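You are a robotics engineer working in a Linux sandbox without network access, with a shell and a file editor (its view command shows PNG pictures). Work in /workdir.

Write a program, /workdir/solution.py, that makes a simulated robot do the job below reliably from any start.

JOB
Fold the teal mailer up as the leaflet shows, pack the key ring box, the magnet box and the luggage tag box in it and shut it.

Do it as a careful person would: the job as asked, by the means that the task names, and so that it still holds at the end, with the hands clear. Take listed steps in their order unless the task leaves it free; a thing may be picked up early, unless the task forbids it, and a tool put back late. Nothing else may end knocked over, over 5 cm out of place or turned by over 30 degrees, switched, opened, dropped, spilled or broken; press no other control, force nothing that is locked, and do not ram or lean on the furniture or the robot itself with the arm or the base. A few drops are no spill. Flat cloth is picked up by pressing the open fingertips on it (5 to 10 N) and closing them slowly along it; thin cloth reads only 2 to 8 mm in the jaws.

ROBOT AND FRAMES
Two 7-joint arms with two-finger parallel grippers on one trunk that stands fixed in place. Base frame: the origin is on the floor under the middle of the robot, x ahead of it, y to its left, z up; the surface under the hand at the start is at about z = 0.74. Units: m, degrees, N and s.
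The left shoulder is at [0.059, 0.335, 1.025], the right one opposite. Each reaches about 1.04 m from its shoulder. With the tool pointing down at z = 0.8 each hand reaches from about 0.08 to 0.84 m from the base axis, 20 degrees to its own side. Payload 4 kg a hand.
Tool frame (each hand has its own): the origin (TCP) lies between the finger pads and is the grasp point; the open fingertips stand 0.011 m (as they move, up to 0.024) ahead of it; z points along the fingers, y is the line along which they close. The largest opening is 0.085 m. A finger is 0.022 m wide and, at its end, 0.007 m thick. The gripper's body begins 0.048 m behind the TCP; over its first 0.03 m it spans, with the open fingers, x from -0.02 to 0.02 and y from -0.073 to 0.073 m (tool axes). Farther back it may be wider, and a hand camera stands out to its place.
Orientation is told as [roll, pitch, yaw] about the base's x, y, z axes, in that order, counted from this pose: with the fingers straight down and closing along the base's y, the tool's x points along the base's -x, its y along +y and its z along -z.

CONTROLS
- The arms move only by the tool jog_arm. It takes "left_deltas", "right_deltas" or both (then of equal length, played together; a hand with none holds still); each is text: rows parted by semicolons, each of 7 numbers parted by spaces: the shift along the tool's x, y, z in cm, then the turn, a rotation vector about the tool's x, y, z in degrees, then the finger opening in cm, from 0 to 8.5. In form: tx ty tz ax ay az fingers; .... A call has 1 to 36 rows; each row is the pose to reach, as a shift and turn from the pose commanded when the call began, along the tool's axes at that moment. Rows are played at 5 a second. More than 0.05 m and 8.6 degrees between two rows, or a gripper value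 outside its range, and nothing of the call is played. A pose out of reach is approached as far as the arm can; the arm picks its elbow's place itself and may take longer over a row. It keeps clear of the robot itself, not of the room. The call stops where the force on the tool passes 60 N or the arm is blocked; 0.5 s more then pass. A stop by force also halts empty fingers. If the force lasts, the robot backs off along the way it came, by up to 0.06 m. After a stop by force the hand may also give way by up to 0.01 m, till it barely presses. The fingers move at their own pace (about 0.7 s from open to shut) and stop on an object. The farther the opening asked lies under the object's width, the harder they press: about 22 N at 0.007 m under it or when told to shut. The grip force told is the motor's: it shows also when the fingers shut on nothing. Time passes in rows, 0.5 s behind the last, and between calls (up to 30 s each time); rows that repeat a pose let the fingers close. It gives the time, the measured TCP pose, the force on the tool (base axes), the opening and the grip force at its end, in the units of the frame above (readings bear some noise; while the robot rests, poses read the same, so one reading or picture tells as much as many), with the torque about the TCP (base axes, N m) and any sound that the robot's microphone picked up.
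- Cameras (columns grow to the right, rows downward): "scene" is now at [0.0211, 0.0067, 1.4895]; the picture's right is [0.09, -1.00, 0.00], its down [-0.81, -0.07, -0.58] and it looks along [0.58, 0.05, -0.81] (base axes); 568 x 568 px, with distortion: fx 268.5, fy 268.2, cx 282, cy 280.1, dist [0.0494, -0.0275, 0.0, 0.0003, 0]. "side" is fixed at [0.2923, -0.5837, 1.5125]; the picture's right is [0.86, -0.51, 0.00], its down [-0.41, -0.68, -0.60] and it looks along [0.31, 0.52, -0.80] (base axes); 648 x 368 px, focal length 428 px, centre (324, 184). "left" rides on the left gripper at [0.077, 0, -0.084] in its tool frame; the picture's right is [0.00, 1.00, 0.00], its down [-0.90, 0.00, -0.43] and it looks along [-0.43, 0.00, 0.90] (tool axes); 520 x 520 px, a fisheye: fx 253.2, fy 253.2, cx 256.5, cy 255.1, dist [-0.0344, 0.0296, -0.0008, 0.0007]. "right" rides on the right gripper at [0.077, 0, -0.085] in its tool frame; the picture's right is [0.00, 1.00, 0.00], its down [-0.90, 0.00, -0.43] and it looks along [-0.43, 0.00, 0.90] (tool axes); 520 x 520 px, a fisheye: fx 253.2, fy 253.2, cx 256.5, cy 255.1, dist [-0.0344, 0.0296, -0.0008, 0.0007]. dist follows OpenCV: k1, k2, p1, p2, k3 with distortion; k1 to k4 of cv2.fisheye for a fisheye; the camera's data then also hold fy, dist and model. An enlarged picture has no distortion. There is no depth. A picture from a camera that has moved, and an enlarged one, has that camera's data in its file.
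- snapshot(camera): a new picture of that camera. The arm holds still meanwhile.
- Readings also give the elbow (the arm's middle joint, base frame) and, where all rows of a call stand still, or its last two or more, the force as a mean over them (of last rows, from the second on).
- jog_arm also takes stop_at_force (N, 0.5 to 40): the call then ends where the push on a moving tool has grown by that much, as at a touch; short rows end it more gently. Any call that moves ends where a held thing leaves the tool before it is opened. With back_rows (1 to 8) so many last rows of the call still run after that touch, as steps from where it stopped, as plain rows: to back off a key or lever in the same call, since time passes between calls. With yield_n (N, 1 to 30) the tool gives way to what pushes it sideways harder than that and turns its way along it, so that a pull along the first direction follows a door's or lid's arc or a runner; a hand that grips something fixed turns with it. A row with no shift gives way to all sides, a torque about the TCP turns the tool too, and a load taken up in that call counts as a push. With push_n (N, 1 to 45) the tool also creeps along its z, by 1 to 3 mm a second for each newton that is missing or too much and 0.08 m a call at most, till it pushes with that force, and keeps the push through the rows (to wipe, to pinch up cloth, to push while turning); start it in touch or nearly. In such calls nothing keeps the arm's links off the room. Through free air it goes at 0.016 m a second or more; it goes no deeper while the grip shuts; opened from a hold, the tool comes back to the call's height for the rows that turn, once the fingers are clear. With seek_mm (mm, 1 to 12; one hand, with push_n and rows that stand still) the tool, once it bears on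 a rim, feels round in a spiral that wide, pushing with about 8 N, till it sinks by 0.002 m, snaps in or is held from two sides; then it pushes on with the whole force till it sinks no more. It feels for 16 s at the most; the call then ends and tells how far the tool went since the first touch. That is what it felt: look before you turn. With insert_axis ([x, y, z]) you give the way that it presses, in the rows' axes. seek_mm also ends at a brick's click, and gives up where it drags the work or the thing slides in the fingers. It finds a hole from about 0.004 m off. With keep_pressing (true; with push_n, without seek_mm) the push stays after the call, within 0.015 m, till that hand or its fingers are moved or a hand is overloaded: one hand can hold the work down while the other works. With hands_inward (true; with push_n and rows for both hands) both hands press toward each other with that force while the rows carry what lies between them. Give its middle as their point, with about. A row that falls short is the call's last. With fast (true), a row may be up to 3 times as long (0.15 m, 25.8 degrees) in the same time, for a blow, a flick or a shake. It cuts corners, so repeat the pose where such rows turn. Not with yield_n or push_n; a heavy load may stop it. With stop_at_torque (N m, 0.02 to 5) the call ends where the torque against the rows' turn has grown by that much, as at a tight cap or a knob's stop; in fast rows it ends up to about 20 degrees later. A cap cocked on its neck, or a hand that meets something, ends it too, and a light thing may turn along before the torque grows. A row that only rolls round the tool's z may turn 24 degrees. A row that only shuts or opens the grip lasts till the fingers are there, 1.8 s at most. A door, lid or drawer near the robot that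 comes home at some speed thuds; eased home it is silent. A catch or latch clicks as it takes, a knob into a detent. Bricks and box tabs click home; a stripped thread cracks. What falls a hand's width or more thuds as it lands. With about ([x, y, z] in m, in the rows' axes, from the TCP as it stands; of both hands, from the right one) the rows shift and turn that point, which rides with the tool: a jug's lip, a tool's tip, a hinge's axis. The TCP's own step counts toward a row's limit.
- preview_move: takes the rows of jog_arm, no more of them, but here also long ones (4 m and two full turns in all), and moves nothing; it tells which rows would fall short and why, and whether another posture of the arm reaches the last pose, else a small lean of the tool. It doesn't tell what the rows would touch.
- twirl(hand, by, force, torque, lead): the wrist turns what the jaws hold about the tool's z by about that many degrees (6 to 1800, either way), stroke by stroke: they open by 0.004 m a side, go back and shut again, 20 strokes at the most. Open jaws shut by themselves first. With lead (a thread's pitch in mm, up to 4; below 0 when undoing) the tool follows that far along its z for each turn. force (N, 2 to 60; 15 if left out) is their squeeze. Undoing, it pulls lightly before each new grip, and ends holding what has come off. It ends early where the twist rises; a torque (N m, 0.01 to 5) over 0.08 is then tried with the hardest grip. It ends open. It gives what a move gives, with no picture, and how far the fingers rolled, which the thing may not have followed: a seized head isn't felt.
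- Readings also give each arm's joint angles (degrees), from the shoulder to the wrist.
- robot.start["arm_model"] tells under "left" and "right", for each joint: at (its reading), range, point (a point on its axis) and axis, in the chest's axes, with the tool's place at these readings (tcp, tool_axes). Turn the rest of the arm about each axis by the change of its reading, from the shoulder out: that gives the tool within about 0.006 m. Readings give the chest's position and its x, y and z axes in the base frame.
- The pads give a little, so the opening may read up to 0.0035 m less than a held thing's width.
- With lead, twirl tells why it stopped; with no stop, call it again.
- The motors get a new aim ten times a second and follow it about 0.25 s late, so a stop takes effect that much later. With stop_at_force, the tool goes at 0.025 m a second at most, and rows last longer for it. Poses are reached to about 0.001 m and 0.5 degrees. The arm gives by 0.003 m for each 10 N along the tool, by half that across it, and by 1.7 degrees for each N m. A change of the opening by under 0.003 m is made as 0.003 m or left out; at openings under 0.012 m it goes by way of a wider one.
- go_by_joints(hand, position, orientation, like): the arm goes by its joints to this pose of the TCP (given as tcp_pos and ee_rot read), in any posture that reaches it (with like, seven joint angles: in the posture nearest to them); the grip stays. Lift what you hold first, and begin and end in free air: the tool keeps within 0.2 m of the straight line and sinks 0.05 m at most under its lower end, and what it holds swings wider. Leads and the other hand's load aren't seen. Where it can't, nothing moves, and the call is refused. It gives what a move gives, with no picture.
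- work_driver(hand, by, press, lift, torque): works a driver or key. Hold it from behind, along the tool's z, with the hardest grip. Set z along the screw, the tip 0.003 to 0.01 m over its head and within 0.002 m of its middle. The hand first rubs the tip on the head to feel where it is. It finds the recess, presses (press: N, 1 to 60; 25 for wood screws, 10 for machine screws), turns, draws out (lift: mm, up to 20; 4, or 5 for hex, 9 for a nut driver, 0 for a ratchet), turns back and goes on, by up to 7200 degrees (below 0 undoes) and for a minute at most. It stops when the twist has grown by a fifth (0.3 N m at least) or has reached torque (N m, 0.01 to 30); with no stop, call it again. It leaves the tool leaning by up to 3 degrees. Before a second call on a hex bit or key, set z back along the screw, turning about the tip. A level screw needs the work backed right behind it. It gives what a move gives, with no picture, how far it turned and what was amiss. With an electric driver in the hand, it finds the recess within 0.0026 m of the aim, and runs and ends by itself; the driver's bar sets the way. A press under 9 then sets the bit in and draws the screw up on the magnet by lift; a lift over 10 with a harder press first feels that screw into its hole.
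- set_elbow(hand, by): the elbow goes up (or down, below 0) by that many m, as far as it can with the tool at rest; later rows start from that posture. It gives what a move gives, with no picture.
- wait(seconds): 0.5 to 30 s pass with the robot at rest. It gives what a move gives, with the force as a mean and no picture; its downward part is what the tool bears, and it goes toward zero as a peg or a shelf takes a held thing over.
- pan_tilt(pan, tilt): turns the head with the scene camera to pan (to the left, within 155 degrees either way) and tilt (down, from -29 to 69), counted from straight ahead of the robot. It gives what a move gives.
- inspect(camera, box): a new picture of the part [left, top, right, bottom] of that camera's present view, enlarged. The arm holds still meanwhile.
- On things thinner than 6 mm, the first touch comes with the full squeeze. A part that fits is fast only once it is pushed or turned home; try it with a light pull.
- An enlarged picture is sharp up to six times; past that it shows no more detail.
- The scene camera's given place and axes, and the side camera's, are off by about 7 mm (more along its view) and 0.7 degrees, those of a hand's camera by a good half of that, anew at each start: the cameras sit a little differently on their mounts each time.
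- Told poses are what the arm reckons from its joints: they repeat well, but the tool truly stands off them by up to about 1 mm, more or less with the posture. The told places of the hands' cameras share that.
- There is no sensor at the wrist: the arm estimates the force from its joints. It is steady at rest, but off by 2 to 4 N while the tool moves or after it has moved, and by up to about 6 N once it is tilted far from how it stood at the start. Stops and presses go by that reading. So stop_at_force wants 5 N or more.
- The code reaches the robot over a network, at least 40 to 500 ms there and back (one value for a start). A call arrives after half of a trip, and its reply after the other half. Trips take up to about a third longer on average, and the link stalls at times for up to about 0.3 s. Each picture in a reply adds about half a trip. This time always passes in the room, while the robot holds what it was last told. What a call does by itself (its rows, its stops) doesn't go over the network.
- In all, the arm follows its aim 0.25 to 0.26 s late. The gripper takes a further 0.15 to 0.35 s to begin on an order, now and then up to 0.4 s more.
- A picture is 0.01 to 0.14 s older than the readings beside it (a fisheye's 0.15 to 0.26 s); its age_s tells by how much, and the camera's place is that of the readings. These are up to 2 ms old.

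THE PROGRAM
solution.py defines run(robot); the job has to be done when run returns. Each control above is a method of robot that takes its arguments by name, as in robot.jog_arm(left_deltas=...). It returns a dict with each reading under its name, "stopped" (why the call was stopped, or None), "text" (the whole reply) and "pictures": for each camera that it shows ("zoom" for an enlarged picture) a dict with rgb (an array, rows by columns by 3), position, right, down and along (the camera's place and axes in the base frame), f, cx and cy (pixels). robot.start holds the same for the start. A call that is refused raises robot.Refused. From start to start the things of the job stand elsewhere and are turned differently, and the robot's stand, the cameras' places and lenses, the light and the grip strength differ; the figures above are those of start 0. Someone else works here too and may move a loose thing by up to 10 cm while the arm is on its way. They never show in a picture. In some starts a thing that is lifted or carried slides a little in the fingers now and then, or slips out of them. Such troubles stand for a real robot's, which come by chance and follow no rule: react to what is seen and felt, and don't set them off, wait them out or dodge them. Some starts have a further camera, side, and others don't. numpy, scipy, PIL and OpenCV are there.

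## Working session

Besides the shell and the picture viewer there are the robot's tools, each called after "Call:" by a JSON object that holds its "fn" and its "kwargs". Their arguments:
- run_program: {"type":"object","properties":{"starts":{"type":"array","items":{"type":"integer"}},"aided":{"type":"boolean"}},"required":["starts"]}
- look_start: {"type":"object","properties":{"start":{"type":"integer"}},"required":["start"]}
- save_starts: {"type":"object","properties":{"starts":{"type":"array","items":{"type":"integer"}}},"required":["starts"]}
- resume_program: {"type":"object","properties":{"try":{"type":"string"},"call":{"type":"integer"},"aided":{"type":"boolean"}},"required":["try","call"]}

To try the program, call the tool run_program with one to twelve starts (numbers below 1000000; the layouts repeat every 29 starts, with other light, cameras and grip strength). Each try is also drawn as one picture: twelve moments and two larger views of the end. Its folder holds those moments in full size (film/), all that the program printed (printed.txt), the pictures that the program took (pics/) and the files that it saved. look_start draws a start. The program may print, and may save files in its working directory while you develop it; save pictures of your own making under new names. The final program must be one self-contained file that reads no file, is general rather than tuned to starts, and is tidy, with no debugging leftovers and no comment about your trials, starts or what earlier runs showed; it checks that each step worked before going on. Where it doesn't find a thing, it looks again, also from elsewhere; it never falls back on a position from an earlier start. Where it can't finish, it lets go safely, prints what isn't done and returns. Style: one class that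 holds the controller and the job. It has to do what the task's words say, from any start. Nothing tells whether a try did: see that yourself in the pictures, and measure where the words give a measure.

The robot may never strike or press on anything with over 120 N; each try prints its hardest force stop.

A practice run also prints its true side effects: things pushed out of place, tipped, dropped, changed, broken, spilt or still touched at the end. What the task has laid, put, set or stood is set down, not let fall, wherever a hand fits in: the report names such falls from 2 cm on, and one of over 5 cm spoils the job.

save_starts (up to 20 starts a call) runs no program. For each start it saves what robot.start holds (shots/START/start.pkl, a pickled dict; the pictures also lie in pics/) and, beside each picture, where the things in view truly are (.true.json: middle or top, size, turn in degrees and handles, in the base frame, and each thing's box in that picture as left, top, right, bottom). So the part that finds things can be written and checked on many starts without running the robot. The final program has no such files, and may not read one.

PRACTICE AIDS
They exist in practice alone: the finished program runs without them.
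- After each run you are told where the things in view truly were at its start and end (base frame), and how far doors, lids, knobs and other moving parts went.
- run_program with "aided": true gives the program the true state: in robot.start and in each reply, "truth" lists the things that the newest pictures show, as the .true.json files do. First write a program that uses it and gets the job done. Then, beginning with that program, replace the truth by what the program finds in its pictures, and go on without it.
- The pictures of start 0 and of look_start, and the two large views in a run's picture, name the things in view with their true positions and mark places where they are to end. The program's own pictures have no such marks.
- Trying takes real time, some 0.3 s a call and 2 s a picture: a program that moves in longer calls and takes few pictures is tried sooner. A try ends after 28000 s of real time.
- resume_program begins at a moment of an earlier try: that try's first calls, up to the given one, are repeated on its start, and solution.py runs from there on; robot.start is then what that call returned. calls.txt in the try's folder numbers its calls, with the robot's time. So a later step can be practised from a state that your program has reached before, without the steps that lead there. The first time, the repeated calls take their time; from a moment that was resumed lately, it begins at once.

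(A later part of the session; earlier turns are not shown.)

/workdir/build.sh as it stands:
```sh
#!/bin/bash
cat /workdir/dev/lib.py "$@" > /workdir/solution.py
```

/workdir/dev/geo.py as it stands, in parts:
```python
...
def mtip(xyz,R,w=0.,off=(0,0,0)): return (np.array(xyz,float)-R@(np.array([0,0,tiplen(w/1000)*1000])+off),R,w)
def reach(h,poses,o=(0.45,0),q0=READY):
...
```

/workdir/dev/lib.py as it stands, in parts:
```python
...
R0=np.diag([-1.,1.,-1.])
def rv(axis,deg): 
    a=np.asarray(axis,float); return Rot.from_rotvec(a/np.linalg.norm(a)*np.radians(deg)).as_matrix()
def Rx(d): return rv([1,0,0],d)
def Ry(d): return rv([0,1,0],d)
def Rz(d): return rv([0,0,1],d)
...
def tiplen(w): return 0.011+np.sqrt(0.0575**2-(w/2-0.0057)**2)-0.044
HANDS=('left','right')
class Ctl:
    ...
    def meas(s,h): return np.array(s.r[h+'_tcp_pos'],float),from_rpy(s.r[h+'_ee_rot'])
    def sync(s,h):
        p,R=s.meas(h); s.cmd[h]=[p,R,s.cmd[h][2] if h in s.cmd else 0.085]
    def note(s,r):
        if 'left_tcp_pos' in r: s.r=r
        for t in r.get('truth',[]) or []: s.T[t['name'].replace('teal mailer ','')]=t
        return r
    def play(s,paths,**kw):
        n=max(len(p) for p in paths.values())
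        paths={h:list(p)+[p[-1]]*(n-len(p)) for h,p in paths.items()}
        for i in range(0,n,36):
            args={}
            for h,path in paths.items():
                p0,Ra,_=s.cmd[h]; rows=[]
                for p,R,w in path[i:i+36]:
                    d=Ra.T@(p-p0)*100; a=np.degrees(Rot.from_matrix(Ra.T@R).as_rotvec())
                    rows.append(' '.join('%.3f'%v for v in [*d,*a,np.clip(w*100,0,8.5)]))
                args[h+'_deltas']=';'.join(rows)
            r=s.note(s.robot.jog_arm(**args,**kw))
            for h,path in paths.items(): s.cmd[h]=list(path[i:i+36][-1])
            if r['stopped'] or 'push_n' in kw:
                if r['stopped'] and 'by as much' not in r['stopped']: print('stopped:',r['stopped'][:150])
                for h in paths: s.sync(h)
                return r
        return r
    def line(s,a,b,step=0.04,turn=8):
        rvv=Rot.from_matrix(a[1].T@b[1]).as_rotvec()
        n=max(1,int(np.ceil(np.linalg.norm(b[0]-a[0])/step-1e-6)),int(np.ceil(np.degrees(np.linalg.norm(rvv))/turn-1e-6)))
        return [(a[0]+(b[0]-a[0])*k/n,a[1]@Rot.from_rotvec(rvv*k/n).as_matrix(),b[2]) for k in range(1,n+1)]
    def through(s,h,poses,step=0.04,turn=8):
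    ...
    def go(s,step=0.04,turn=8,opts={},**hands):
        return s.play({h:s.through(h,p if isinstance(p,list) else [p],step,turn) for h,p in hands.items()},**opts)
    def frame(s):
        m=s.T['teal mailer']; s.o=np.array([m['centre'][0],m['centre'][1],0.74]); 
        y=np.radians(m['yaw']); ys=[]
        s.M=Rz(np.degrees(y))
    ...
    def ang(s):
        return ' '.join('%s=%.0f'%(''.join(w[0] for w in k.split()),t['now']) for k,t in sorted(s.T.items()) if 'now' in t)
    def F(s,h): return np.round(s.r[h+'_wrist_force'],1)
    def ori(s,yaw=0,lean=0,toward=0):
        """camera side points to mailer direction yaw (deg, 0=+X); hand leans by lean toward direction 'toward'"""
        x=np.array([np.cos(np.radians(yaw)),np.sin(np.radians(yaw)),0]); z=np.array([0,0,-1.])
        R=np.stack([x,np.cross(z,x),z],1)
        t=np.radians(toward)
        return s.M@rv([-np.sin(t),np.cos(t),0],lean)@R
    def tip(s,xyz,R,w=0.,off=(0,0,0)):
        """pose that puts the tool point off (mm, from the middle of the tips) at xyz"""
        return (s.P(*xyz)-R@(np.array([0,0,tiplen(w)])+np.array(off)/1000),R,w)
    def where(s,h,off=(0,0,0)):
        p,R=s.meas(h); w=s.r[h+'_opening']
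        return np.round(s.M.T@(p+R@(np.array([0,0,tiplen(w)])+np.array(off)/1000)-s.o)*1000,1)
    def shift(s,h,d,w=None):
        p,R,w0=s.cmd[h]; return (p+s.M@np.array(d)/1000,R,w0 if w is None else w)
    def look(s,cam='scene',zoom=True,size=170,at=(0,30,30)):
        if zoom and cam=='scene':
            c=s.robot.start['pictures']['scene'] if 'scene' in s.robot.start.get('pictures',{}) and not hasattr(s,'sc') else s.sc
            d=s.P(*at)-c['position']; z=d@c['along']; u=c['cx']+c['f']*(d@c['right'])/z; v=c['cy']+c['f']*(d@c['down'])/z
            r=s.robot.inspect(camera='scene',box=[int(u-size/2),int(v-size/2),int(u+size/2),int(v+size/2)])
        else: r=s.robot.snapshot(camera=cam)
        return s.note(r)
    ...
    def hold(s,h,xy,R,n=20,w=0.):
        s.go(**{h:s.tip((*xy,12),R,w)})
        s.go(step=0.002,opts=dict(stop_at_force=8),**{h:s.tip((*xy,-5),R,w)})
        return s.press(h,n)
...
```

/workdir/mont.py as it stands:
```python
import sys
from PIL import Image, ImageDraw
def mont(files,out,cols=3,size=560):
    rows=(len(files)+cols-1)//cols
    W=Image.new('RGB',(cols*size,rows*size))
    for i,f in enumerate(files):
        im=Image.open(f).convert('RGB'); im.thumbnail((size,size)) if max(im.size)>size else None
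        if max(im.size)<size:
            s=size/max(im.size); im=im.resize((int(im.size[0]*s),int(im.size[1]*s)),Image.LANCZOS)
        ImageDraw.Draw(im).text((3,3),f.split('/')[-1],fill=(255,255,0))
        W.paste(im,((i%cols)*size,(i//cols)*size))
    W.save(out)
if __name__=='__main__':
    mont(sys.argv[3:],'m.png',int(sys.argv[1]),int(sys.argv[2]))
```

View /workdir/start0/pics/000_scene.png

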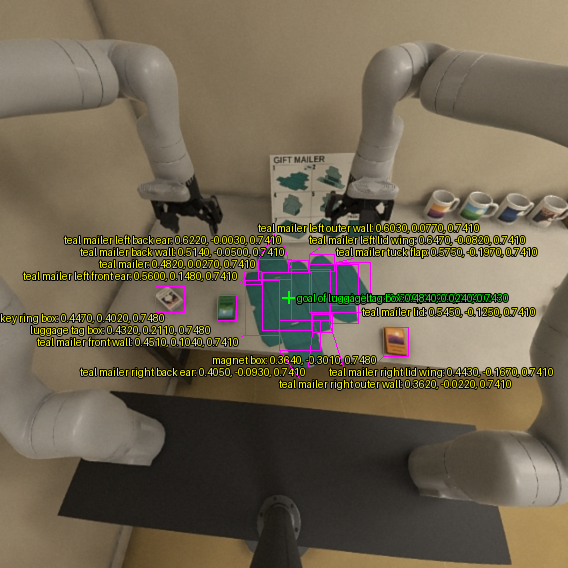

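```bash
cd /workdir; for f in dev/e1.py dev/e2.py dev/e3.py; do echo "## $f"; cat $f; done; ls runs/002_start4/pics runs/003_start4/pics | head -60; ls pics | head; cat runs/017_start8/calls.txt | cut -c1-100 | head -70
```

```text
## dev/e1.py
import pickle
def run(robot):
    c=Ctl(robot)
    cam=robot.start['pictures']['scene']
    p=np.array([0.45,-0.1,0.95]); mid=p+np.array([0,0.07,0])
    d=mid-cam['position']; d[1]=0; d/=np.linalg.norm(d)
    z=np.array([0,-1.,0]); out=[]
    c.go(right=(np.array([0.35,-0.45,0.95]),R0,0.085))
    for x,w in [(-d,0.085),(-d,0.0),(np.cross(d,z),0.0)]:
        R=np.stack([x,np.cross(z,x),z],1)
        c.go(left=[(p,R,w)]*5)
        r=robot.inspect(camera='scene',box=[215,195,365,345])
        out.append((c.meas('left'),r['pictures']['zoom']))
    pickle.dump(out,open('out.pkl','wb'))
## dev/e2.py
def run(robot):
    c=Ctl(robot); c.frame()
    RL=c.ori(-90,30,180)
    RR=c.ori(180,0,-90)
    c.go(left=c.tip((-20,0,60),RL),right=c.tip((30,-125,60),RR))
    c.go(left=c.tip((-20,0,12),RL),right=c.tip((30,-135,10),RR))
    r=c.go(left=c.tip((-20,0,-5),RL),step=0.002,opts=dict(stop_at_force=8))
    c.go(left=[tuple(c.cmd['left'])]*5,opts=dict(push_n=20,keep_pressing=True));print('hold',c.where('left'),c.F('left'),c.r['text'][:300])
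    for yaw,tilt in [(180,0),(180,-4),(180,4),(90,0),(90,-3)]:
        RR=c.ori(yaw,tilt,-90)
        c.go(right=c.shift('right',(0,-15,10)))
        c.go(right=c.tip((30,-130,8),RR))
        r=c.go(right=c.tip((30,-130,-5),RR),step=0.002,opts=dict(stop_at_force=5))
        print(yaw,tilt,'touch R',c.where('right'),c.F('right'))
        r=c.go(right=c.shift('right',(0,14,0)),step=0.002,opts=dict(stop_at_force=6))
        print('edge',r['stopped'] is not None,c.where('right'),c.F('right'),c.F('left'))
        for dy,dz in [(1.5,0),(0.5,3),(1,4)]:
            c.go(right=c.shift('right',(0,dy,dz)),step=0.002); print(c.where('right'),c.F('right'))
        c.look(); print(c.T['front wall']['now'],c.T['teal mailer']['centre'])
## dev/e3.py
def run(robot):
    c=Ctl(robot); c.sc=c.note(robot.snapshot(camera='scene'))['pictures']['scene']; c.frame()
    c.cmd['left'][2]=0; c.cmd['right'][2]=0
    c.go(left=c.shift('left',(0,0,20)))
    c.hold('left',(-60,35),c.ori(90,45,150),n=25)
    def pose(th,r=50):
        t=np.radians(th); R=c.ori(90,15,-60)
        e=np.array([30,-51.5-r*np.cos(t)-1.5*np.sin(t),1.5+r*np.sin(t)-1.5*np.cos(t)])
        return c.tip(e,R,0.,(11,0,0))
    c.go(right=[c.tip((30,-125,40),c.ori(90,15,-60)),c.tip((30,-95,45),c.ori(90,15,-60))])
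    a=80
    for th,hold in [(115,0),(115,15),(115,0),(140,0),(160,0),(175,0),(185,0),(185,15)]:
        c.go(right=[pose(t) for t in np.linspace(a,th,10)]+[pose(th)]*2,step=0.01)
        if hold: c.note(robot.wait(seconds=hold))
        c.look(); h=c.T['front wall']['now']; f=c.F('right')
        c.go(right=[pose(t) for t in np.linspace(th,70,10)]+[c.tip((30,-105,45),c.ori(90,15,-60))],step=0.02)
        c.look(); b=c.T['front wall']['now']; f2=c.F('right')
        c.note(robot.wait(seconds=8)); c.look()
        print(th,hold,'held',h,f,'released',b,'later',c.T['front wall']['now'],c.T['teal mailer']['centre'],c.r['t'])
runs/002_start4/pics:
000_left.json
000_left.png
000_right.json
000_right.png
000_scene.json
000_scene.png
000_side.json
000_side.png
001_zoom.json
001_zoom.png
002_zoom.json
002_zoom.png
003_zoom.json
003_zoom.png
004_zoom.json
004_zoom.png
005_zoom.json
005_zoom.png
006_zoom.json
006_zoom.png

runs/003_start4/pics:
000_left.json
000_left.png
000_right.json
000_right.png
000_scene.json
000_scene.png
000_side.json
000_side.png
001_zoom.json
001_zoom.png
002_zoom.json
002_zoom.png
003_zoom.json
003_zoom.png
004_zoom.json
004_zoom.png
005_zoom.json
005_zoom.png
006_zoom.json
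006_zoom.png
007_zoom.json
007_zoom.png
008_zoom.json
008_zoom.png
009_zoom.json
009_zoom.png
010_zoom.json
010_zoom.png
011_zoom.json
011_zoom.png
012_zoom.json
012_zoom.png
013_zoom.json
013_zoom.png
014_zoom.json
014_zoom.png
015_zoom.json
1 7.5 s go_by_joints
2 16.0 s go_by_joints
3 19.0 s jog_arm
4 20.2 s jog_arm
5 22.7 s jog_arm
6 24.1 s jog_arm
7 26.1 s jog_arm
8 27.0 s jog_arm
9 27.1 s inspect
10 28.7 s jog_arm
11 30.5 s jog_arm
12 31.9 s jog_arm
13 35.5 s jog_arm
14 38.3 s jog_arm
15 38.4 s inspect
16 39.4 s jog_arm
17 39.5 s inspect
18 40.3 s jog_arm
19 43.1 s jog_arm
20 43.2 s inspect
21 44.3 s jog_arm
22 44.4 s inspect
23 45.2 s jog_arm
24 48.0 s jog_arm
25 48.1 s inspect
26 49.3 s jog_arm
27 49.4 s inspect
28 50.3 s jog_arm
29 53.1 s jog_arm
30 53.2 s inspect
31 54.6 s jog_arm
32 54.7 s inspect
33 55.8 s jog_arm
34 58.5 s jog_arm
35 58.6 s inspect
36 60.3 s jog_arm
37 60.4 s inspect
38 69.0 s wait
39 69.1 s inspect
40 70.0 s jog_arm
41 74.0 s jog_arm
42 74.0 s inspect
43 76.3 s jog_arm
44 76.4 s inspect
45 85.0 s wait
46 85.1 s inspect
47 86.0 s jog_arm
48 89.6 s jog_arm
49 89.7 s inspect
50 92.3 s jog_arm
51 92.4 s inspect
52 101.0 s wait
53 101.1 s inspect
54 102.0 s jog_arm
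55 106.2 s jog_arm
56 106.3 s inspect
57 109.3 s jog_arm
58 109.4 s inspect
59 118.0 s wait
60 118.1 s inspect
61 119.2 s jog_arm
62 119.3 s snapshot
63 120.1 s jog_arm
64 121.1 s jog_arm
65 122.4 s jog_arm
66 123.8 s jog_arm
67 125.0 s jog_arm
68 128.4 s jog_arm
69 128.5 s inspect
70 131.5 s jog_arm
```

```bash
cd /workdir; python3 mont.py 5 400 $(for i in 0 1 2 3 4 5 6 7 8 9 10 11 12 13 14 15 16 17 18 19; do echo shots/$i/pics/000_scene.png; done)
```

```text
(no output)
```

View /workdir/m.png

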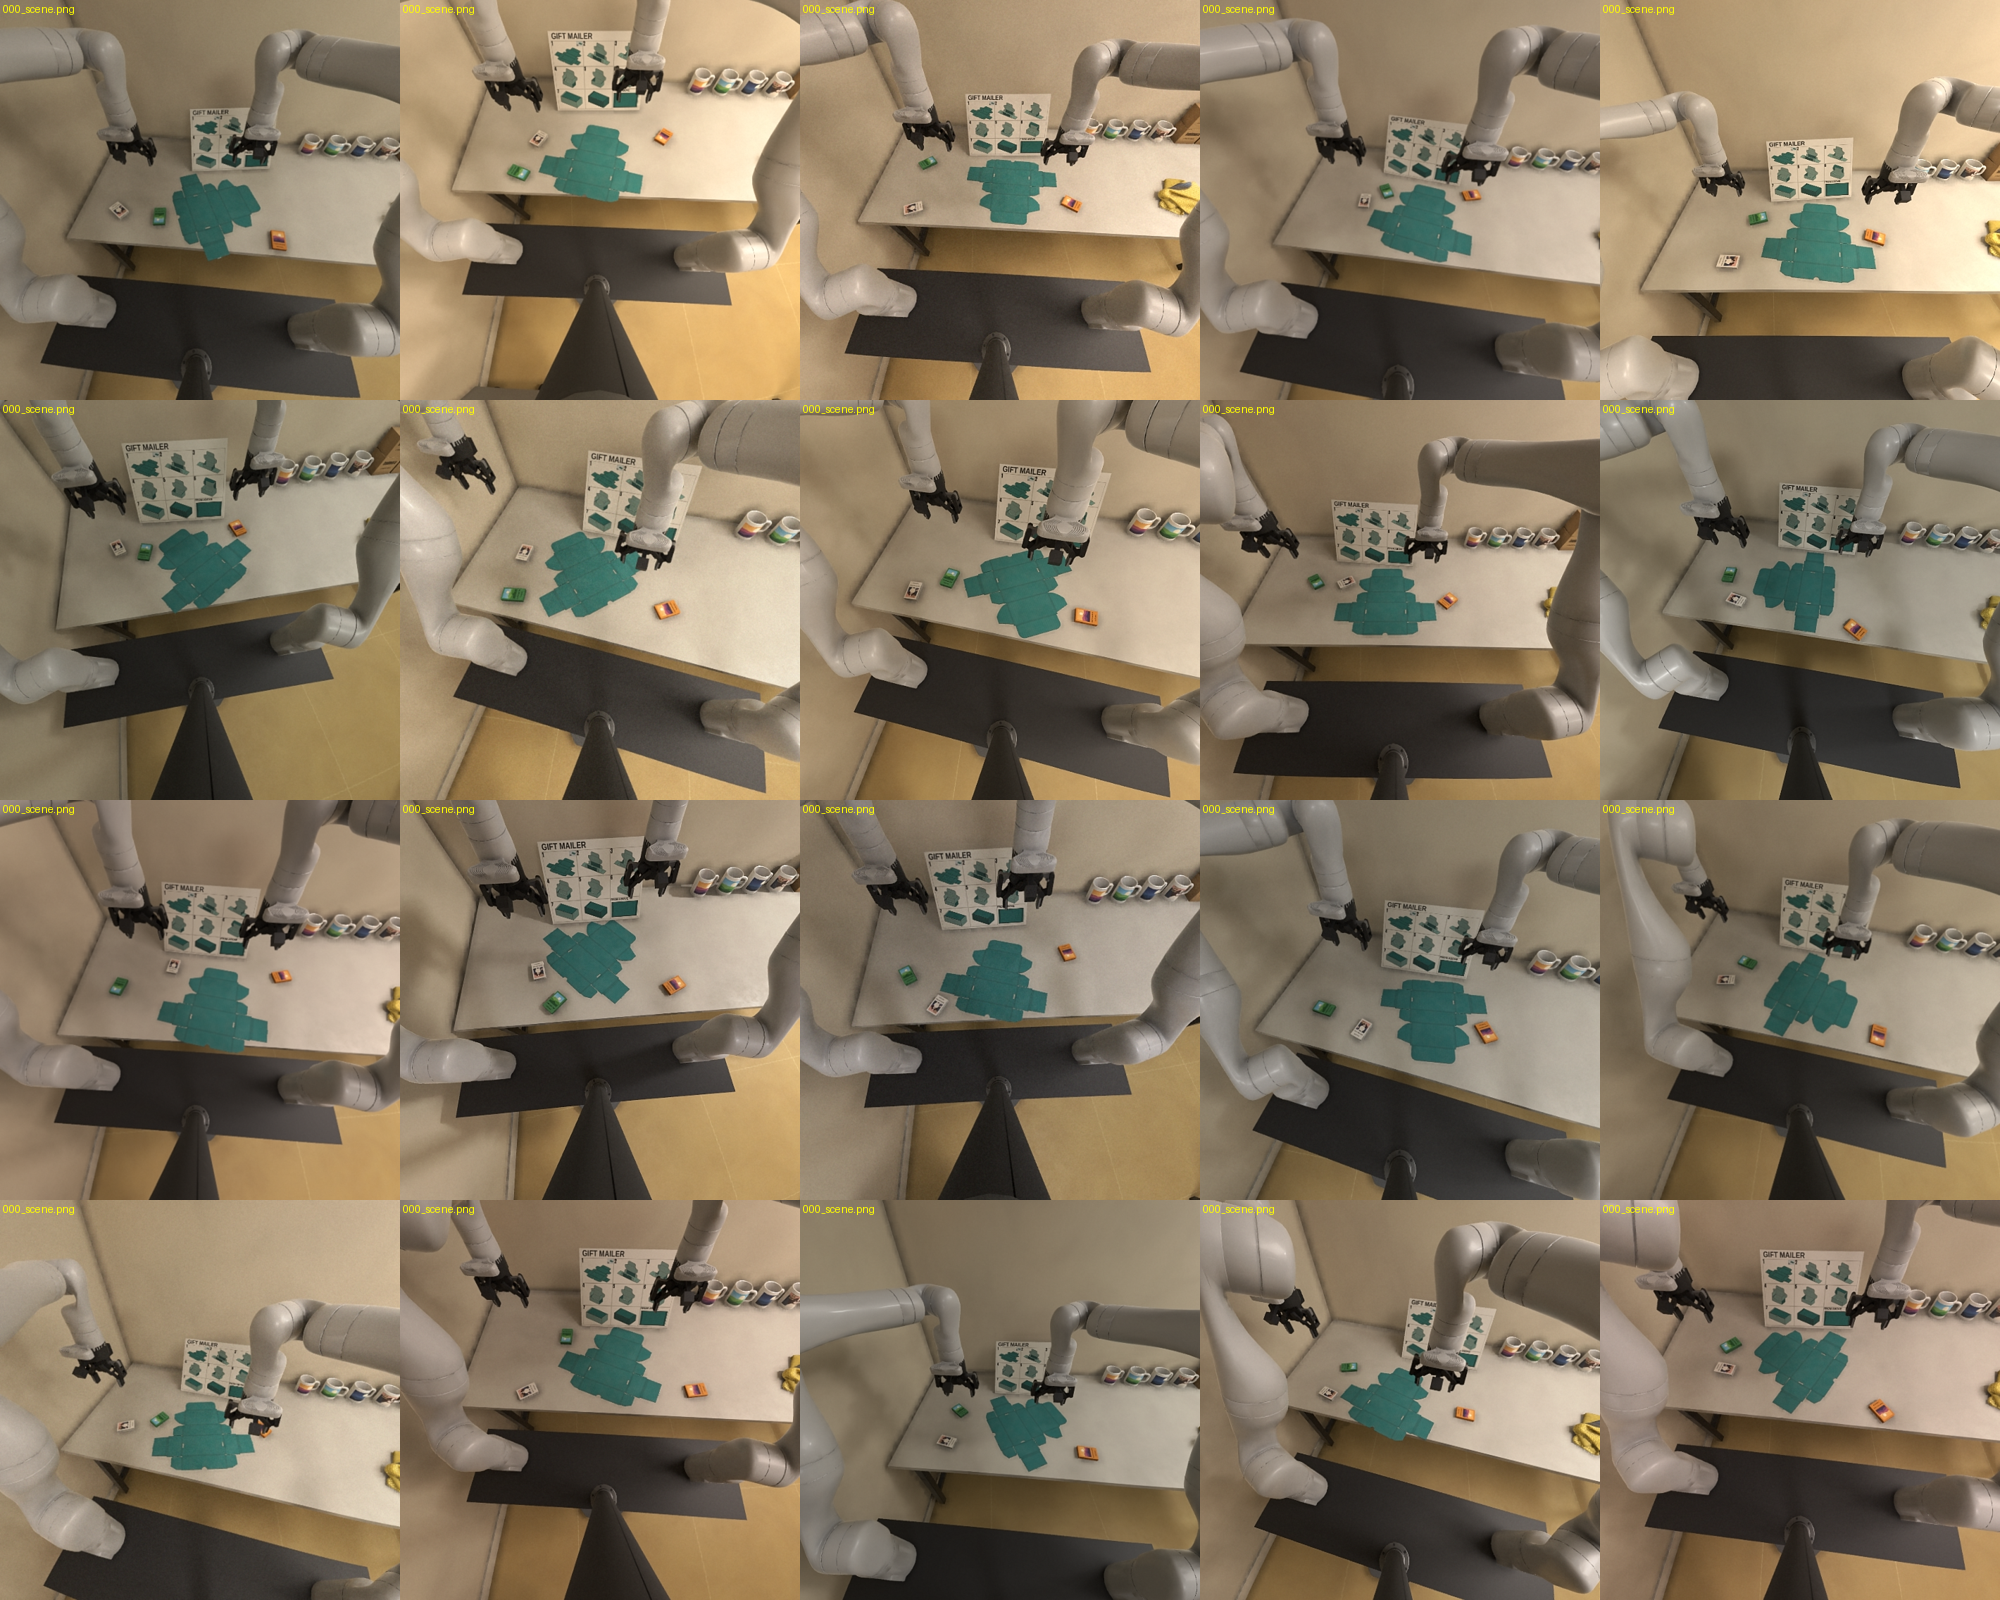

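```bash
cd /workdir; cat >> dev/lib.py <<'E'
    def axis(s,h,d): return [float(v) for v in s.cmd[h][1].T@s.M@np.array(d,float)]
    def begin(s):
        s.sc=s.note(s.robot.snapshot(camera='scene'))['pictures']['scene']; s.frame()
        for h in HANDS:
            if s.cmd[h][2]<0.004: s.cmd[h][2]=0
    def state(s,tag='',h='right',**k):
        s.look(**k); m=s.T['teal mailer']; d=s.M.T@(np.array(m['centre'])-s.o)*1000
        print(tag,'|',' '.join(a for a in s.ang().split() if not a.endswith(('=0','=-0'))),'| d',np.round(d[:2]),m['yaw'],m['tilt'],'|',s.where(h),s.F(h))
def mori(yaw=0,lean=0,toward=0):
    x=np.array([np.cos(np.radians(yaw)),np.sin(np.radians(yaw)),0]); z=np.array([0,0,-1.]); t=np.radians(toward)
    return rv([-np.sin(t),np.cos(t),0],lean)@np.stack([x,np.cross(z,x),z],1)
E
cat > dev/e4.py <<'E'
def run(robot):
    c=Ctl(robot); c.begin()
    RL=c.ori(0,40,180)
    c.go(left=c.tip((-10,-20,60),RL),right=c.tip((30,-130,60),c.ori(90),0.03))
    c.hold('left',(-10,-20),RL,n=35)
    c.look(); c.frame()
    w=0.03
    def pose(y,z,yaw,roll,lean=0,f=-1,up=0):
        return c.tip((10+(f+1)*18,y,z),c.M@Rz(yaw)@Rx(lean)@Ry(roll)@mori(90),w,(11,f*18,-up))
    for N in (6,9,12):
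        c.go(right=[pose(-125,30,-4,0),pose(-121,6,-4,0)])
        c.go(right=pose(-121,-5,-4,0),step=0.002,opts=dict(stop_at_force=5))
        z0=c.where('right')[2]
        c.go(right=[pose(-116,z0,-4,0)],step=0.002)
        c.go(right=[tuple(c.cmd['right'])]*8,opts=dict(push_n=N,keep_pressing=True,insert_axis=c.axis('right',(0,1,0))))
        y0=c.where('right',(11,-18,0))[1]; c.state('N=%d z0 %.1f y0 %.1f'%(N,z0,y0))
        c.go(right=[pose(y0,z0+9*k/6,-4,12*k/6) for k in range(1,7)],opts=dict(push_n=N,keep_pressing=True,insert_axis=c.axis('right',(0,1,0))))
        y0=c.where('right',(11,-18,0))[1]; c.state(' lifted')
        c.go(right=[pose(y0,z0+9,-4+8*k/4,12) for k in range(1,5)],opts=dict(push_n=N,keep_pressing=True,insert_axis=c.axis('right',(0,1,0))))
        c.state(' swapped')
        c.go(right=c.shift('right',(0,-20,0))); c.look(); c.frame()
E
./build.sh dev/e4.py
```

```text
(no output)
```

Call:
{"fn": "resume_program", "kwargs": {"try": "016_start8", "call": 2, "aided": true}}

```text
start 8: the program ran to its end; ended at 56 s after 39 calls; force stops 0; side effects: gift mailer is still touched; picture: runs/018_start8/film.png
truly, at the start (base frame, m): teal mailer middle [0.459, 0.048, 0.741], turned -89.0 degrees; key ring box middle [0.623, 0.255, 0.748], turned -148.0 degrees; teal mailer inside top [0.463, 0.048, 0.743], turned -89.0 degrees; magnet box middle [0.521, -0.246, 0.748], turned -138.0 degrees; luggage tag box middle [0.626, 0.408, 0.748], turned 128.0 degrees; teal mailer right back ear middle [0.543, -0.068, 0.741], turned to 0.0 degrees (shut 90.0, open 0.0); teal mailer right wall top middle [0.462, -0.117, 0.741], turned to -0.0 degrees (shut 90.0, open 0.0); teal mailer right outer wall middle [0.461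, -0.082, 0.741], turned to -0.0 degrees (shut 90.0, open 0.0); teal mailer right inner wall middle [0.463, -0.151, 0.741], turned to -0.0 degrees (shut 90.0, open 0.0); teal mailer right lid wing middle [0.625, -0.059, 0.741], turned to 0.0 degrees (shut 90.0, open 0.0); teal mailer back wall middle [0.542, 0.049, 0.741], turned to -0.0 degrees (shut 90.0, open 0.0); teal mailer right front ear middle [0.38, -0.071, 0.741], turned to -0.0 degrees (shut 90.0, open 0.0); teal mailer lid middle [0.623, 0.051, 0.741], turned to -0.0 degrees (shut 90.0, open 0.0); teal mailer front wall middle [0.376, 0.046, 0.741], turned to 0.0 degrees (shut 90.0, open 0.0); teal mailer left inner wall middle [0.455, 0.247, 0.741], turned to -0.0 degrees (shut 90.0, open 0.0); teal mailer tuck flap middle [0.701, 0.052, 0.741], turned to -0.0 degrees (shut 90.0, open 0.0)
truly, at the end (base frame, m): teal mailer middle [0.467, 0.048, 0.741], turned -86.0 degrees; key ring box middle [0.623, 0.255, 0.748], turned -148.0 degrees; teal mailer inside top [0.471, 0.049, 0.743], turned -86.0 degrees; magnet box middle [0.521, -0.246, 0.748], turned -138.0 degrees; luggage tag box middle [0.626, 0.408, 0.748], turned 128.0 degrees; teal mailer front wall middle [0.384, 0.042, 0.742], turned to 0.4 degrees (shut 90.0, open 0.0); teal mailer right front ear middle [0.394, -0.075, 0.742], turned to 0.0 degrees (shut 90.0, open 0.0); teal mailer left outer wall middle [0.457, 0.178, 0.742], turned to 0.1 degrees (shut 90.0, open 0.0); teal mailer back wall middle [0.55, 0.054, 0.742], turned to 0.0 degrees (shut 90.0, open 0.0); teal mailer left front ear middle [0.377, 0.159, 0.742], turned to 0.0 degrees (shut 90.0, open 0.0); teal mailer left back ear middle [0.54, 0.171, 0.742], turned to 0.1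 degrees (shut 90.0, open 0.0); teal mailer left wall top middle [0.455, 0.213, 0.742], turned to -0.0 degrees (shut 90.0, open 0.0); teal mailer right outer wall middle [0.476, -0.081, 0.742], turned to 0.0 degrees (shut 90.0, open 0.0); teal mailer left inner wall middle [0.452, 0.247, 0.742], turned to -0.0 degrees (shut 90.0, open 0.0); teal mailer right back ear middle [0.557, -0.063, 0.742], turned to 0.0 degrees (shut 90.0, open 0.0); teal mailer lid middle [0.631, 0.06, 0.742], turned to -0.0 degrees (shut 90.0, open 0.0)
truly, parts that move: teal mailer right back ear turns from 90 (shut) to 0 (open) degrees: 0 at the start, 0 to 0 on the way, 0 at the end; teal mailer right wall top turns from 90 (shut) to 0 (open) degrees: -0 at the start, -0 to -0 on the way, -0 at the end; teal mailer right outer wall turns from 90 (shut) to 0 (open) degrees: -0 at the start, -0 to 0.1 on the way, 0 at the end; teal mailer right inner wall turns from 90 (shut) to 0 (open) degrees: -0 at the start, -0 to -0 on the way, -0 at the end; teal mailer right lid wing turns from 90 (shut) to 0 (open) degrees: 0 at the start, 0 to 0 on the way, 0 at the end; teal mailer back wall turns from 90 (shut) to 0 (open) degrees: -0 at the start, -0 to -0 on the way, 0 at the end; teal mailer right front ear turns from 90 (shut) to 0 (open) degrees: -0 at the start, -0 to -0 on the way, 0 at the end; teal mailer lid turns from 90 (shut) to 0 (open) degrees: -0 at the start, -0 to -0 on the way, -0 at the end
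N=6 z0 -0.1 y0 -113.8 |  | d [0. 0.] -89.0 0 | [  27.1 -125.9    0. ] [-5.7 -0.6  2.5]
 lifted | fw=6 | d [0. 0.] -89.0 0 | [  27.3 -125.6    3.7] [-4.4  0.1 -0.1]
 swapped | fw=6 | d [0. 1.] -88.0 0 | [  29.2 -124.     4. ] [-6.4 -0.6 -0.1]
N=9 z0 -0.1 y0 -113.5 |  | d [0. 1.] -88.0 0 | [  26.8 -125.7   -0.3] [-8.6 -0.5  0.1]
 lifted | fw=7 | d [0. 1.] -88.0 0 | [  26.9 -124.3    4.1] [-6.7  0.3 -2.6]
 swapped | fw=6 | d [0. 3.] -87.0 0 | [  29.6 -122.1    3.9] [-7.5 -1.4 -0.3]
N=12 z0 -0.2 y0 -113.8 |  | d [0. 0.] -87.0 0 | [  27.  -125.8    0.1] [-11.8  -1.9   2.4]
 lifted | fw=6 | d [0. 1.] -87.0 0 | [  27.  -124.9    3.9] [-10.1  -0.8   1.5]
 swapped | fw=6 | d [0. 4.] -86.0 0 | [  30.3 -120.7    3.9] [-11.   -2.5  -2.1]
```

```bash
cd /workdir; cat > dev/steps.py <<'E'
def sin(d): return np.sin(np.radians(d))
def cos(d): return np.cos(np.radians(d))
OTHER={'left':'right','right':'left'}
class Job(Ctl):
    def relook(s):
        s.look(); s.frame()
    def rise(s,h,d=30,w=None):
        goal=s.shift(h,(0,0,d),w)
        for _ in range(3):
            if not s.go(**{h:goal})['stopped']: break
    def slide(s,h,goal,yaw=-90,cam=90,at=(0,0),lean=(0,0),w=0.07):
        for k in range(3):
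            s.relook(); now=np.degrees(np.arctan2(s.M[1,0],s.M[0,0])); d=np.r_[goal,0.74]-s.o; a=(yaw-now+180)%360-180
            if np.linalg.norm(d)<0.006 and abs(a)<2: break
            R=s.ori(cam,*lean)
            if k==0:
                s.go(**{h:s.tip((*at,90),R,w)}); s.hold(h,at,R,n=15,w=w)
            p,R,_=s.cmd[h]; n=int(max(np.linalg.norm(d)/0.008,abs(a)/3))+2
            rows=[(s.o+d*t+Rz(a*t)@(p-s.o),Rz(a*t)@R,w) for t in np.linspace(0,1,n+1)[1:]]
            s.play({h:rows},push_n=15,keep_pressing=True,insert_axis=s.axis(h,(0,0,-1)))
        if k: s.rise(h,60)
        s.relook()
    def hinge(s,origin,turn,w,f):
        L=Rz(turn)
        def pose(y,z,yaw=0,roll=0,lean=0,finger=0,up=0):
            q=np.array([*origin,0])+L@np.array([finger*(w/2+3),y,z])
            return s.tip(q,s.M@L@Rz(yaw*f)@Rx(lean)@Ry(roll*f)@mori(90),w/1000,(11,finger*(w/2+3),-up))
        def local(h,finger=0,up=0):
            return L.T@(s.where(h,(11,finger*(w/2+3),-up))-[*origin,0])
        return pose,local,L
    def lift(s,h,origin,turn,r,f=1,w=30,N=7,H=9):
        pose,local,L=s.hinge(origin,turn,w,f); roll=np.degrees(np.arcsin(H/(w+12)))
        s.go(**{h:[pose(-r-10,50,-4,finger=-f),pose(-r-7,6,-4,finger=-f)]})
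        s.go(step=0.002,opts=dict(stop_at_force=5),**{h:pose(-r-7,-5,-4,finger=-f)})
        z0=local(h)[2]
        def push(rows): 
            s.go(opts=dict(push_n=N,keep_pressing=True,insert_axis=s.axis(h,L[:,1])),**{h:rows})
        s.go(step=0.002,**{h:pose(-r-1,z0,-4,finger=-f)})
        push([tuple(s.cmd[h])]*6)
        y=local(h,-f)[1]
        push([pose(y,z0+H*t,-4,roll*t,finger=-f) for t in np.linspace(0,1,7)[1:]])
        y=local(h,-f)[1]
        push([pose(y,z0+H,-4+8*t,roll,finger=-f) for t in np.linspace(0,1,5)[1:]])
        return pose,local,roll
    def arc(s,pose,r,th,lean,up,inside=0,**k):
        """edge on the finger's face (or the tip on the panel's face)"""
        if th+lean>90: r,up=r-up,0
        r-=inside
        return pose(-r*cos(th)-1.5*sin(th),1.5+r*sin(th)-1.5*cos(th),lean=lean,up=up,**k)
    def raise_(s,h,origin,turn,r,to,f=1,w=30,N=7,H=9,lean=30,span=20):
        pose,local,roll=s.lift(h,origin,turn,r,f,w,N,H)
        th0=np.degrees((H-2)/r); rows=[]
        for t in np.linspace(0,1,11)[1:]:
            rows.append(s.arc(pose,r,th0+span*t,lean*t,H-2+(12-H+2)*t,4-2*t,yaw=4*(1-t),roll=roll*(1-t),finger=f))
        rows+=[s.arc(pose,r,th,lean,12,2) for th in np.linspace(th0+span,to,int((to-th0-span)/4)+2)[1:]]
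        return pose,rows
E
cat > build.sh <<'E'
#!/bin/bash
cat /workdir/dev/lib.py /workdir/dev/steps.py "$@" > /workdir/solution.py
E
cat > dev/e5.py <<'E'
def run(robot):
    c=Job(robot); c.begin()
    c.slide('left',(0.39,0.06)); c.state('slid')
    RL=c.ori(180,20,180)
    c.go(left=[c.tip((-100,0,70),c.ori(135),0.07),c.tip((-172,0,50),RL,0.07)],right=[c.tip((120,100,200),c.ori(180),0.03),c.tip((-20,270,100),c.ori(-90),0.03)])
    c.hold('left',(-172,0),RL,n=35,w=0.07); c.relook()
    pose,rows=c.raise_('right',(-20,51.5),180,218.8,120,f=-1,N=6,H=12)
    c.state('lifted'); print(c.q('right'),c.q('left'))
    for i in range(0,len(rows),5):
        c.go(right=rows[i:i+5]); c.state('up %d'%i)
    print(c.q('right'))
    for r in (160,110,80,55):
        c.go(right=c.arc(pose,r,122,30,0),step=0.015); c.state('r %d'%r)
    for th in (135,145,155,165):
        c.go(right=c.arc(pose,55,th,30-(th-122)*0.5,0),step=0.005); c.state('th %d'%th)
    c.note(robot.wait(seconds=5)); c.state('held')
    c.go(right=[c.arc(pose,55,th,30,0) for th in (150,135,122)]+[c.arc(pose,r,122,30,0) for r in (100,150,215)]+[c.arc(pose,215,th,30,0) for th in (110,100,90,80,70)],step=0.02); c.state('rel')
E
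./build.sh dev/e5.py
```

```text
(no output)
```

Call:
{"fn": "resume_program", "kwargs": {"try": "016_start8", "call": 2, "aided": true}}

```text
start 8: the program ran to its end; ended at 94 s after 60 calls; force stops 1, the hardest at 63 N; side effects: gift mailer left inner is still touched; picture: runs/019_start8/film.png
truly, at the start (base frame, m): teal mailer middle [0.459, 0.048, 0.741], turned -89.0 degrees; key ring box middle [0.623, 0.255, 0.748], turned -148.0 degrees; teal mailer inside top [0.463, 0.048, 0.743], turned -89.0 degrees; magnet box middle [0.521, -0.246, 0.748], turned -138.0 degrees; luggage tag box middle [0.626, 0.408, 0.748], turned 128.0 degrees; teal mailer right back ear middle [0.543, -0.068, 0.741], turned to 0.0 degrees (shut 90.0, open 0.0); teal mailer right wall top middle [0.462, -0.117, 0.741], turned to -0.0 degrees (shut 90.0, open 0.0); teal mailer right outer wall middle [0.461, -0.082, 0.741], turned to -0.0 degrees (shut 90.0, open 0.0); teal mailer right inner wall middle [0.463, -0.151, 0.741], turned to -0.0 degrees (shut 90.0, open 0.0); teal mailer right lid wing middle [0.625, -0.059, 0.741], turned to 0.0 degrees (shut 90.0, open 0.0); teal mailer back wall middle [0.542, 0.049, 0.741], turned to -0.0 degrees (shut 90.0, open 0.0); teal mailer right front ear middle [0.38, -0.071, 0.741], turned to -0.0 degrees (shut 90.0, open 0.0); teal mailer lid middle [0.623, 0.051, 0.741], turned to -0.0 degrees (shut 90.0, open 0.0); teal mailer front wall middle [0.376, 0.046, 0.741], turned to 0.0 degrees (shut 90.0, open 0.0); teal mailer left inner wall middle [0.455, 0.247, 0.741], turned to -0.0 degrees (shut 90.0, open 0.0); teal mailer tuck flap middle [0.701, 0.052, 0.741], turned to -0.0 degrees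 (shut 90.0, open 0.0)
truly, at the end (base frame, m): teal mailer middle [0.396, 0.061, 0.741], turned -89.0 degrees; key ring box middle [0.623, 0.255, 0.748], turned -148.0 degrees; teal mailer inside top [0.4, 0.061, 0.743], turned -89.0 degrees; magnet box middle [0.521, -0.246, 0.748], turned -138.0 degrees; luggage tag box middle [0.626, 0.408, 0.748], turned 128.0 degrees; teal mailer left wall top middle [0.392, 0.225, 0.742], turned to -0.1 degrees (shut 90.0, open 0.0); teal mailer left inner wall middle [0.392, 0.259, 0.741], turned to 0.1 degrees (shut 90.0, open 0.0); teal mailer left outer wall middle [0.393, 0.191, 0.742], turned to 0.0 degrees (shut 90.0, open 0.0); teal mailer left front ear middle [0.312, 0.177, 0.742], turned to 0.1 degrees (shut 90.0, open 0.0); teal mailer left back ear middle [0.475, 0.18, 0.742], turned to 0.1 degrees (shut 90.0, open 0.0); teal mailer left lid wing middle [0.558, 0.174, 0.742], turned to 0.0 degrees (shut 90.0, open 0.0); teal mailer front wall middle [0.313, 0.059, 0.742], turned to 0.1 degrees (shut 90.0, open 0.0); teal mailer back wall middle [0.479, 0.062, 0.742], turned to 0.0 degrees (shut 90.0, open 0.0); teal mailer lid middle [0.56, 0.064, 0.742], turned to -0.0 degrees (shut 90.0, open 0.0); teal mailer right back ear middle [0.479, -0.055, 0.742], turned to 0.0 degrees (shut 90.0, open 0.0); teal mailer right outer wall middle [0.398, -0.069, 0.742], turned to 0.2 degrees (shut 90.0, open 0.0)
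truly, parts that move: teal mailer right back ear turns from 90 (shut) to 0 (open) degrees: 0 at the start, 0 to 0 on the way, 0 at the end; teal mailer right wall top turns from 90 (shut) to 0 (open) degrees: -0 at the start, -0 to -0 on the way, 0 at the end; teal mailer right outer wall turns from 90 (shut) to 0 (open) degrees: -0 at the start, -0 to 0.3 on the way, 0.2 at the end; teal mailer right inner wall turns from 90 (shut) to 0 (open) degrees: -0 at the start, -0 to -0 on the way, -0 at the end; teal mailer right lid wing turns from 90 (shut) to 0 (open) degrees: 0 at the start, 0 to 0 on the way, 0 at the end; teal mailer back wall turns from 90 (shut) to 0 (open) degrees: -0 at the start, -0 to -0 on the way, 0 at the end; teal mailer right front ear turns from 90 (shut) to 0 (open) degrees: -0 at the start, -0 to -0 on the way, 0 at the end; teal mailer lid turns from 90 (shut) to 0 (open) degrees: -0 at the start, -0 to -0 on the way, -0 at the end
stopped: stopped in row 2 (left hand): the held thing left the tool; the commanded pose is now the measured one
slid |  | d [0. 0.] -90.0 0 | [360.1  61.2 249.1] [-0.3  0.2 -0.9]
lifted |  | d [0. 0.] -90.0 0 | [-20.8 219.8  71. ] [0.  0.9 0.6]
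[  6  75 -77  59  64  72 114] [-20  41 -25 128 -16  14 -74]
up 0 |  | d [0. 0.] -90.0 0 | [-20.3 272.   24.2] [-0.3 -0.9  0.1]
up 5 |  | d [0. 0.] -90.0 0 | [-19.8 270.1  24.9] [-0.9  0.6  0.2]
up 10 |  | d [0. 0.] -90.0 0 | [-16.8 211.6  67.6] [ 0.2 -2.2 -0.9]
up 15 |  | d [0. 0.] -90.0 0 | [-17.6 142.3  89.8] [ 0.6 -1.6 -1. ]
up 20 |  | d [0. 0.] -90.0 0 | [-23.7  72.5  88.1] [ 0.9 -0.3 -0.4]
up 25 |  | d [0. 0.] -90.0 0 | [-34.6   9.2  63.2] [-0.5  0.2 -1.2]
up 30 |  | d [0. 0.] -90.0 0 | [-47.9 -42.2  19.9] [ 0.6 -0.3  1.5]
[ 11  75 -79  94  69  65  77]
r 160 |  | d [-1.  4.] -90.0 0 | [-50.4 -22.4   5.7] [-20.4 -13.9  34.7]
r 110 |  | d [-1.  4.] -89.0 0 | [-63.7  16.2 -13.1] [-23.7   3.7  42.6]
stopped: stopped in row 2 (right hand): the force on the tool passed its limit at 63 N (the readings are from after the stop); the commanded pose is now the me
r 80 |  | d [-1.  6.] -89.0 0 | [-64.   18.8  -8.6] [-4.7 -5.6 14.8]
stopped: stopped in row 3 (right hand): the held thing left the tool; the commanded pose is now the measured one
r 55 |  | d [-1.  7.] -89.0 0 | [-40.7  26.3  10.2] [-0.2 -0.4 -0.1]
th 135 |  | d [-1.  7.] -89.0 0 | [-20.1  23.9  37.6] [-0.6 -1.5 -2.5]
th 145 |  | d [-1.  7.] -89.0 0 | [-20.   18.5  30.9] [ 0.6  0.1 -0.8]
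th 155 |  | d [-1.  7.] -89.0 0 | [-19.9  13.6  23.6] [-0.5 -0.2 -0.9]
th 165 |  | d [-1.  7.] -89.0 0 | [-20.6   9.3  16.2] [ 0.5  0.3 -1. ]
held |  | d [-1.  7.] -89.0 0 | [-20.3   9.6  16.1] [ 0.6  0.3 -0.9]
rel |  | d [-1.  7.] -89.0 0 | [-20.4  57.8 211.2] [-0.7 -1.  -0.1]
```

```bash
cd /workdir; python3 - <<'E'
import re
s=open('dev/lib.py').read()
s=s.replace("""                for h in paths: s.sync(h)
                return r
        return r""","""                for h in paths: s.sync(h)
                return r
            for h in paths:
                p,R=s.meas(h); e=np.linalg.norm(p-s.cmd[h][0])*1000; a=np.degrees(np.linalg.norm(Rot.from_matrix(R.T@s.cmd[h][1]).as_rotvec()))
                if e>5+0.7*np.linalg.norm(s.F(h)) or a>5 or 'short' in r['text']:
                    print('SHORT',h,round(e),round(a),s.q(h),s.F(h),r['text'][:300]); raise RuntimeError('short')
        return r""")
open('dev/lib.py','w').write(s)
s=open('dev/steps.py').read()
s=s.replace("""    def hinge(s""","""    def carry(s,h,name,to,turn):
        t=s.T[name]; p=np.array(t['centre']); a=(t['yaw']+90)%180-90
        def pose(xy,z,a,w): return (np.array([xy[0],xy[1],z+tiplen(w)]),Rz(a+180+90)@R0,w)
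        cur=np.degrees(np.arctan2(*s.cmd[h][1][1::-1,0])); a=cur-90+(a-cur+90+90)%180-90
        b=a+(turn-a+90)%180-90; wd=t['size'][0]
        s.go(**{h:[pose(p,0.84,a,0.085),pose(p,0.752,a,0.085)]})
        z=0.744
        s.go(**{h:[pose(p,z,a,wd+0.012)]*3+[pose(p,z,a,wd-0.006)]*5}); print('grip',s.r[h+'_opening'],s.r[h+'_finger_force'])
        s.go(step=0.03,**{h:[pose(p,0.80,a,wd-0.006),pose(to,0.80,b,wd-0.006),pose(to,z+0.01,b,wd-0.006),pose(to,z+0.0005,b,wd-0.006)]})
        s.go(**{h:[pose(to,z+0.0005,b,wd+0.015)]*4}); s.rise(h,100)
    def hinge(s""")
s=s.replace("""            rows.append(s.arc(pose,r,th0+span*t,lean*t,H-2+(12-H+2)*t,4-2*t,yaw=4*(1-t),roll=roll*(1-t),finger=f))
        rows+=[s.arc(pose,r,th,lean,12,2) for""","""            rows.append(s.arc(pose,r,th0+span*t,lean(th0+span*t)*t,H-2+(12-H+2)*t,4-1*t,yaw=4*(1-t),roll=roll*(1-t),finger=f))
        rows+=[s.arc(pose,r,th,lean(th),12,3) for""").replace("lean=30,span","lean=lambda th:30,span")
open('dev/steps.py','w').write(s)
E
cd dev; python3 - <<'E'
from geo import *
def sin(d): return np.sin(np.radians(d))
def cos(d): return np.cos(np.radians(d))
for o in [(0.28,-0.1),(0.28,-0.05),(0.35,-0.06),(0.41,-0.06),(0.41,-0.1),(0.44,-0.1)]:
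    P=[mtip((120,100,200),mori(180)),mtip((-20,282,0),mori(-90))]
    for th in (20,40,60,90,120): P.append(mtip((-20,51.5+207*cos(th)+11,207*sin(th)),mori(-90,min(30,max(0,(th-15)*0.4)),90)))
    P+=[mtip((-20,51.5+55*cos(122)+11,55*sin(122)),mori(-90,30,90)),mtip((-20,51.5+55*cos(160)+11,55*sin(160)),mori(-90,10,90))]
    R=reach('right',P,o); print(o,[ (q[3],q[5],q[6],e) for q,e in R])
    print('   L',reach('left',[mtip((-172,0,3),mori(180,20,180))],o),reach('left',[mtip((-172,0,3),mori(180,10,180))],o))
E
```

```text
(0.28, -0.1) [(np.int64(111), np.int64(61), np.int64(51), np.float64(0.0)), (np.int64(80), np.int64(65), np.int64(115), np.float64(0.0)), (np.int64(80), np.int64(72), np.int64(117), np.float64(0.0)), (np.int64(74), np.int64(84), np.int64(121), np.float64(0.1)), (np.int64(73), np.int64(92), np.int64(120), np.float64(0.0)), (np.int64(81), np.int64(93), np.int64(114), np.float64(0.0)), (np.int64(102), np.int64(78), np.int64(106), np.float64(0.0)), (np.int64(96), np.int64(72), np.int64(112), np.float64(0.1)), (np.int64(117), np.int64(48), np.int64(91), np.float64(0.0))]
   L [(array([ 10,  40, -32, 140, -24,  -8, -99]), np.float64(0.0))] [(array([  33,   34,  -12,  134,   -5,    6, -128]), np.float64(0.1))]
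(0.28, -0.05) [(np.int64(108), np.int64(62), np.int64(41), np.float64(0.0)), (np.int64(74), np.int64(68), np.int64(113), np.float64(0.0)), (np.int64(74), np.int64(75), np.int64(114), np.float64(0.1)), (np.int64(68), np.int64(87), np.int64(118), np.float64(0.1)), (np.int64(67), np.int64(94), np.int64(116), np.float64(0.0)), (np.int64(75), np.int64(95), np.int64(110), np.float64(0.0)), (np.int64(96), np.int64(79), np.int64(100), np.float64(0.0)), (np.int64(90), np.int64(74), np.int64(108), np.float64(0.1)), (np.int64(110), np.int64(52), np.int64(87), np.float64(0.0))]
   L [(array([ -6,  43, -40, 144, -45, -11, -69]), np.float64(2.1))] [(array([  23,   33,  -15,  140,   -7,    2, -118]), np.float64(0.0))]
(0.35, -0.06) [(np.int64(97), np.int64(67), np.int64(44), np.float64(0.0)), (np.int64(57), np.int64(75), np.int64(125), np.float64(0.0)), (np.int64(58), np.int64(81), np.int64(125), np.float64(0.1)), (np.int64(50), np.int64(94), np.int64(128), np.float64(0.1)), (np.int64(50), np.int64(103), np.int64(126), np.float64(0.0)), (np.int64(61), np.int64(104), np.int64(117), np.float64(0.0)), (np.int64(85), np.int64(87), np.int64(107), np.float64(0.0)), (np.int64(77), np.int64(83), np.int64(115), np.float64(0.1)), (np.int64(101), np.int64(60), np.int64(96), np.float64(0.0))]
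   L [(array([ -1,  40, -27, 132, -21,   4, -90]), np.float64(0.0))] [(array([  19,   36,  -13,  128,   -5,   12, -115]), np.float64(0.1))]
(0.41, -0.06) [(np.int64(86), np.int64(72), np.int64(46), np.float64(0.0)), (np.int64(36), np.int64(82), np.int64(138), np.float64(0.0)), (np.int64(38), np.int64(88), np.int64(137), np.float64(0.1)), (np.int64(26), np.int64(103), np.int64(141), np.float64(0.0)), (np.int64(25), np.int64(113), np.int64(138), np.float64(0.0)), (np.int64(43), np.int64(113), np.int64(126), np.float64(0.0)), (np.int64(74), np.int64(95), np.int64(113), np.float64(0.1)), (np.int64(63), np.int64(92), np.int64(122), np.float64(0.1)), (np.int64(91), np.int64(66), np.int64(105), np.float64(0.0))]
   L [(array([  0,  41, -23, 122, -17,  14, -90]), np.float64(0.1))] [(array([  16,   39,  -12,  118,   -4,   20, -111]), np.float64(0.0))]
(0.41, -0.1) [(np.int64(89), np.int64(71), np.int64(51), np.float64(0.0)), (np.int64(43), np.int64(79), np.int64(137), np.float64(0.1)), (np.int64(45), np.int64(86), np.int64(137), np.float64(0.1)), (np.int64(35), np.int64(100), np.int64(140), np.float64(0.2)), (np.int64(34), np.int64(110), np.int64(138), np.float64(0.0)), (np.int64(49), np.int64(112), np.int64(126), np.float64(0.0)), (np.int64(78), np.int64(94), np.int64(114), np.float64(0.1)), (np.int64(68), np.int64(91), np.int64(123), np.float64(0.1)), (np.int64(96), np.int64(65), np.int64(106), np.float64(0.0))]
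   L [(array([  6,  42, -22, 119, -17,  14, -96]), np.float64(0.1))] [(array([  21,   40,  -12,  115,   -3,   21, -117]), np.float64(0.0))]
(0.44, -0.1) [(np.int64(83), np.int64(74), np.int64(52), np.float64(0.0)), (np.int64(29), np.int64(84), np.int64(145), np.float64(0.0)), (np.int64(32), np.int64(90), np.int64(143), np.float64(0.2)), (np.int64(16), np.int64(107), np.int64(150), np.float64(0.1)), (np.int64(16), np.int64(116), np.int64(148), np.float64(0.2)), (np.int64(39), np.int64(115), np.int64(134), np.float64(0.0)), (np.int64(72), np.int64(96), np.int64(123), np.float64(0.0)), (np.int64(60), np.int64(92), np.int64(131), np.float64(0.1)), (np.int64(90), np.int64(63), np.int64(115), np.float64(0.0))]
   L [(array([  6,  43, -21, 114, -15,  18, -96]), np.float64(0.1))] [(array([  20,   41,  -11,  109,   -3,   25, -115]), np.float64(0.0))]
```

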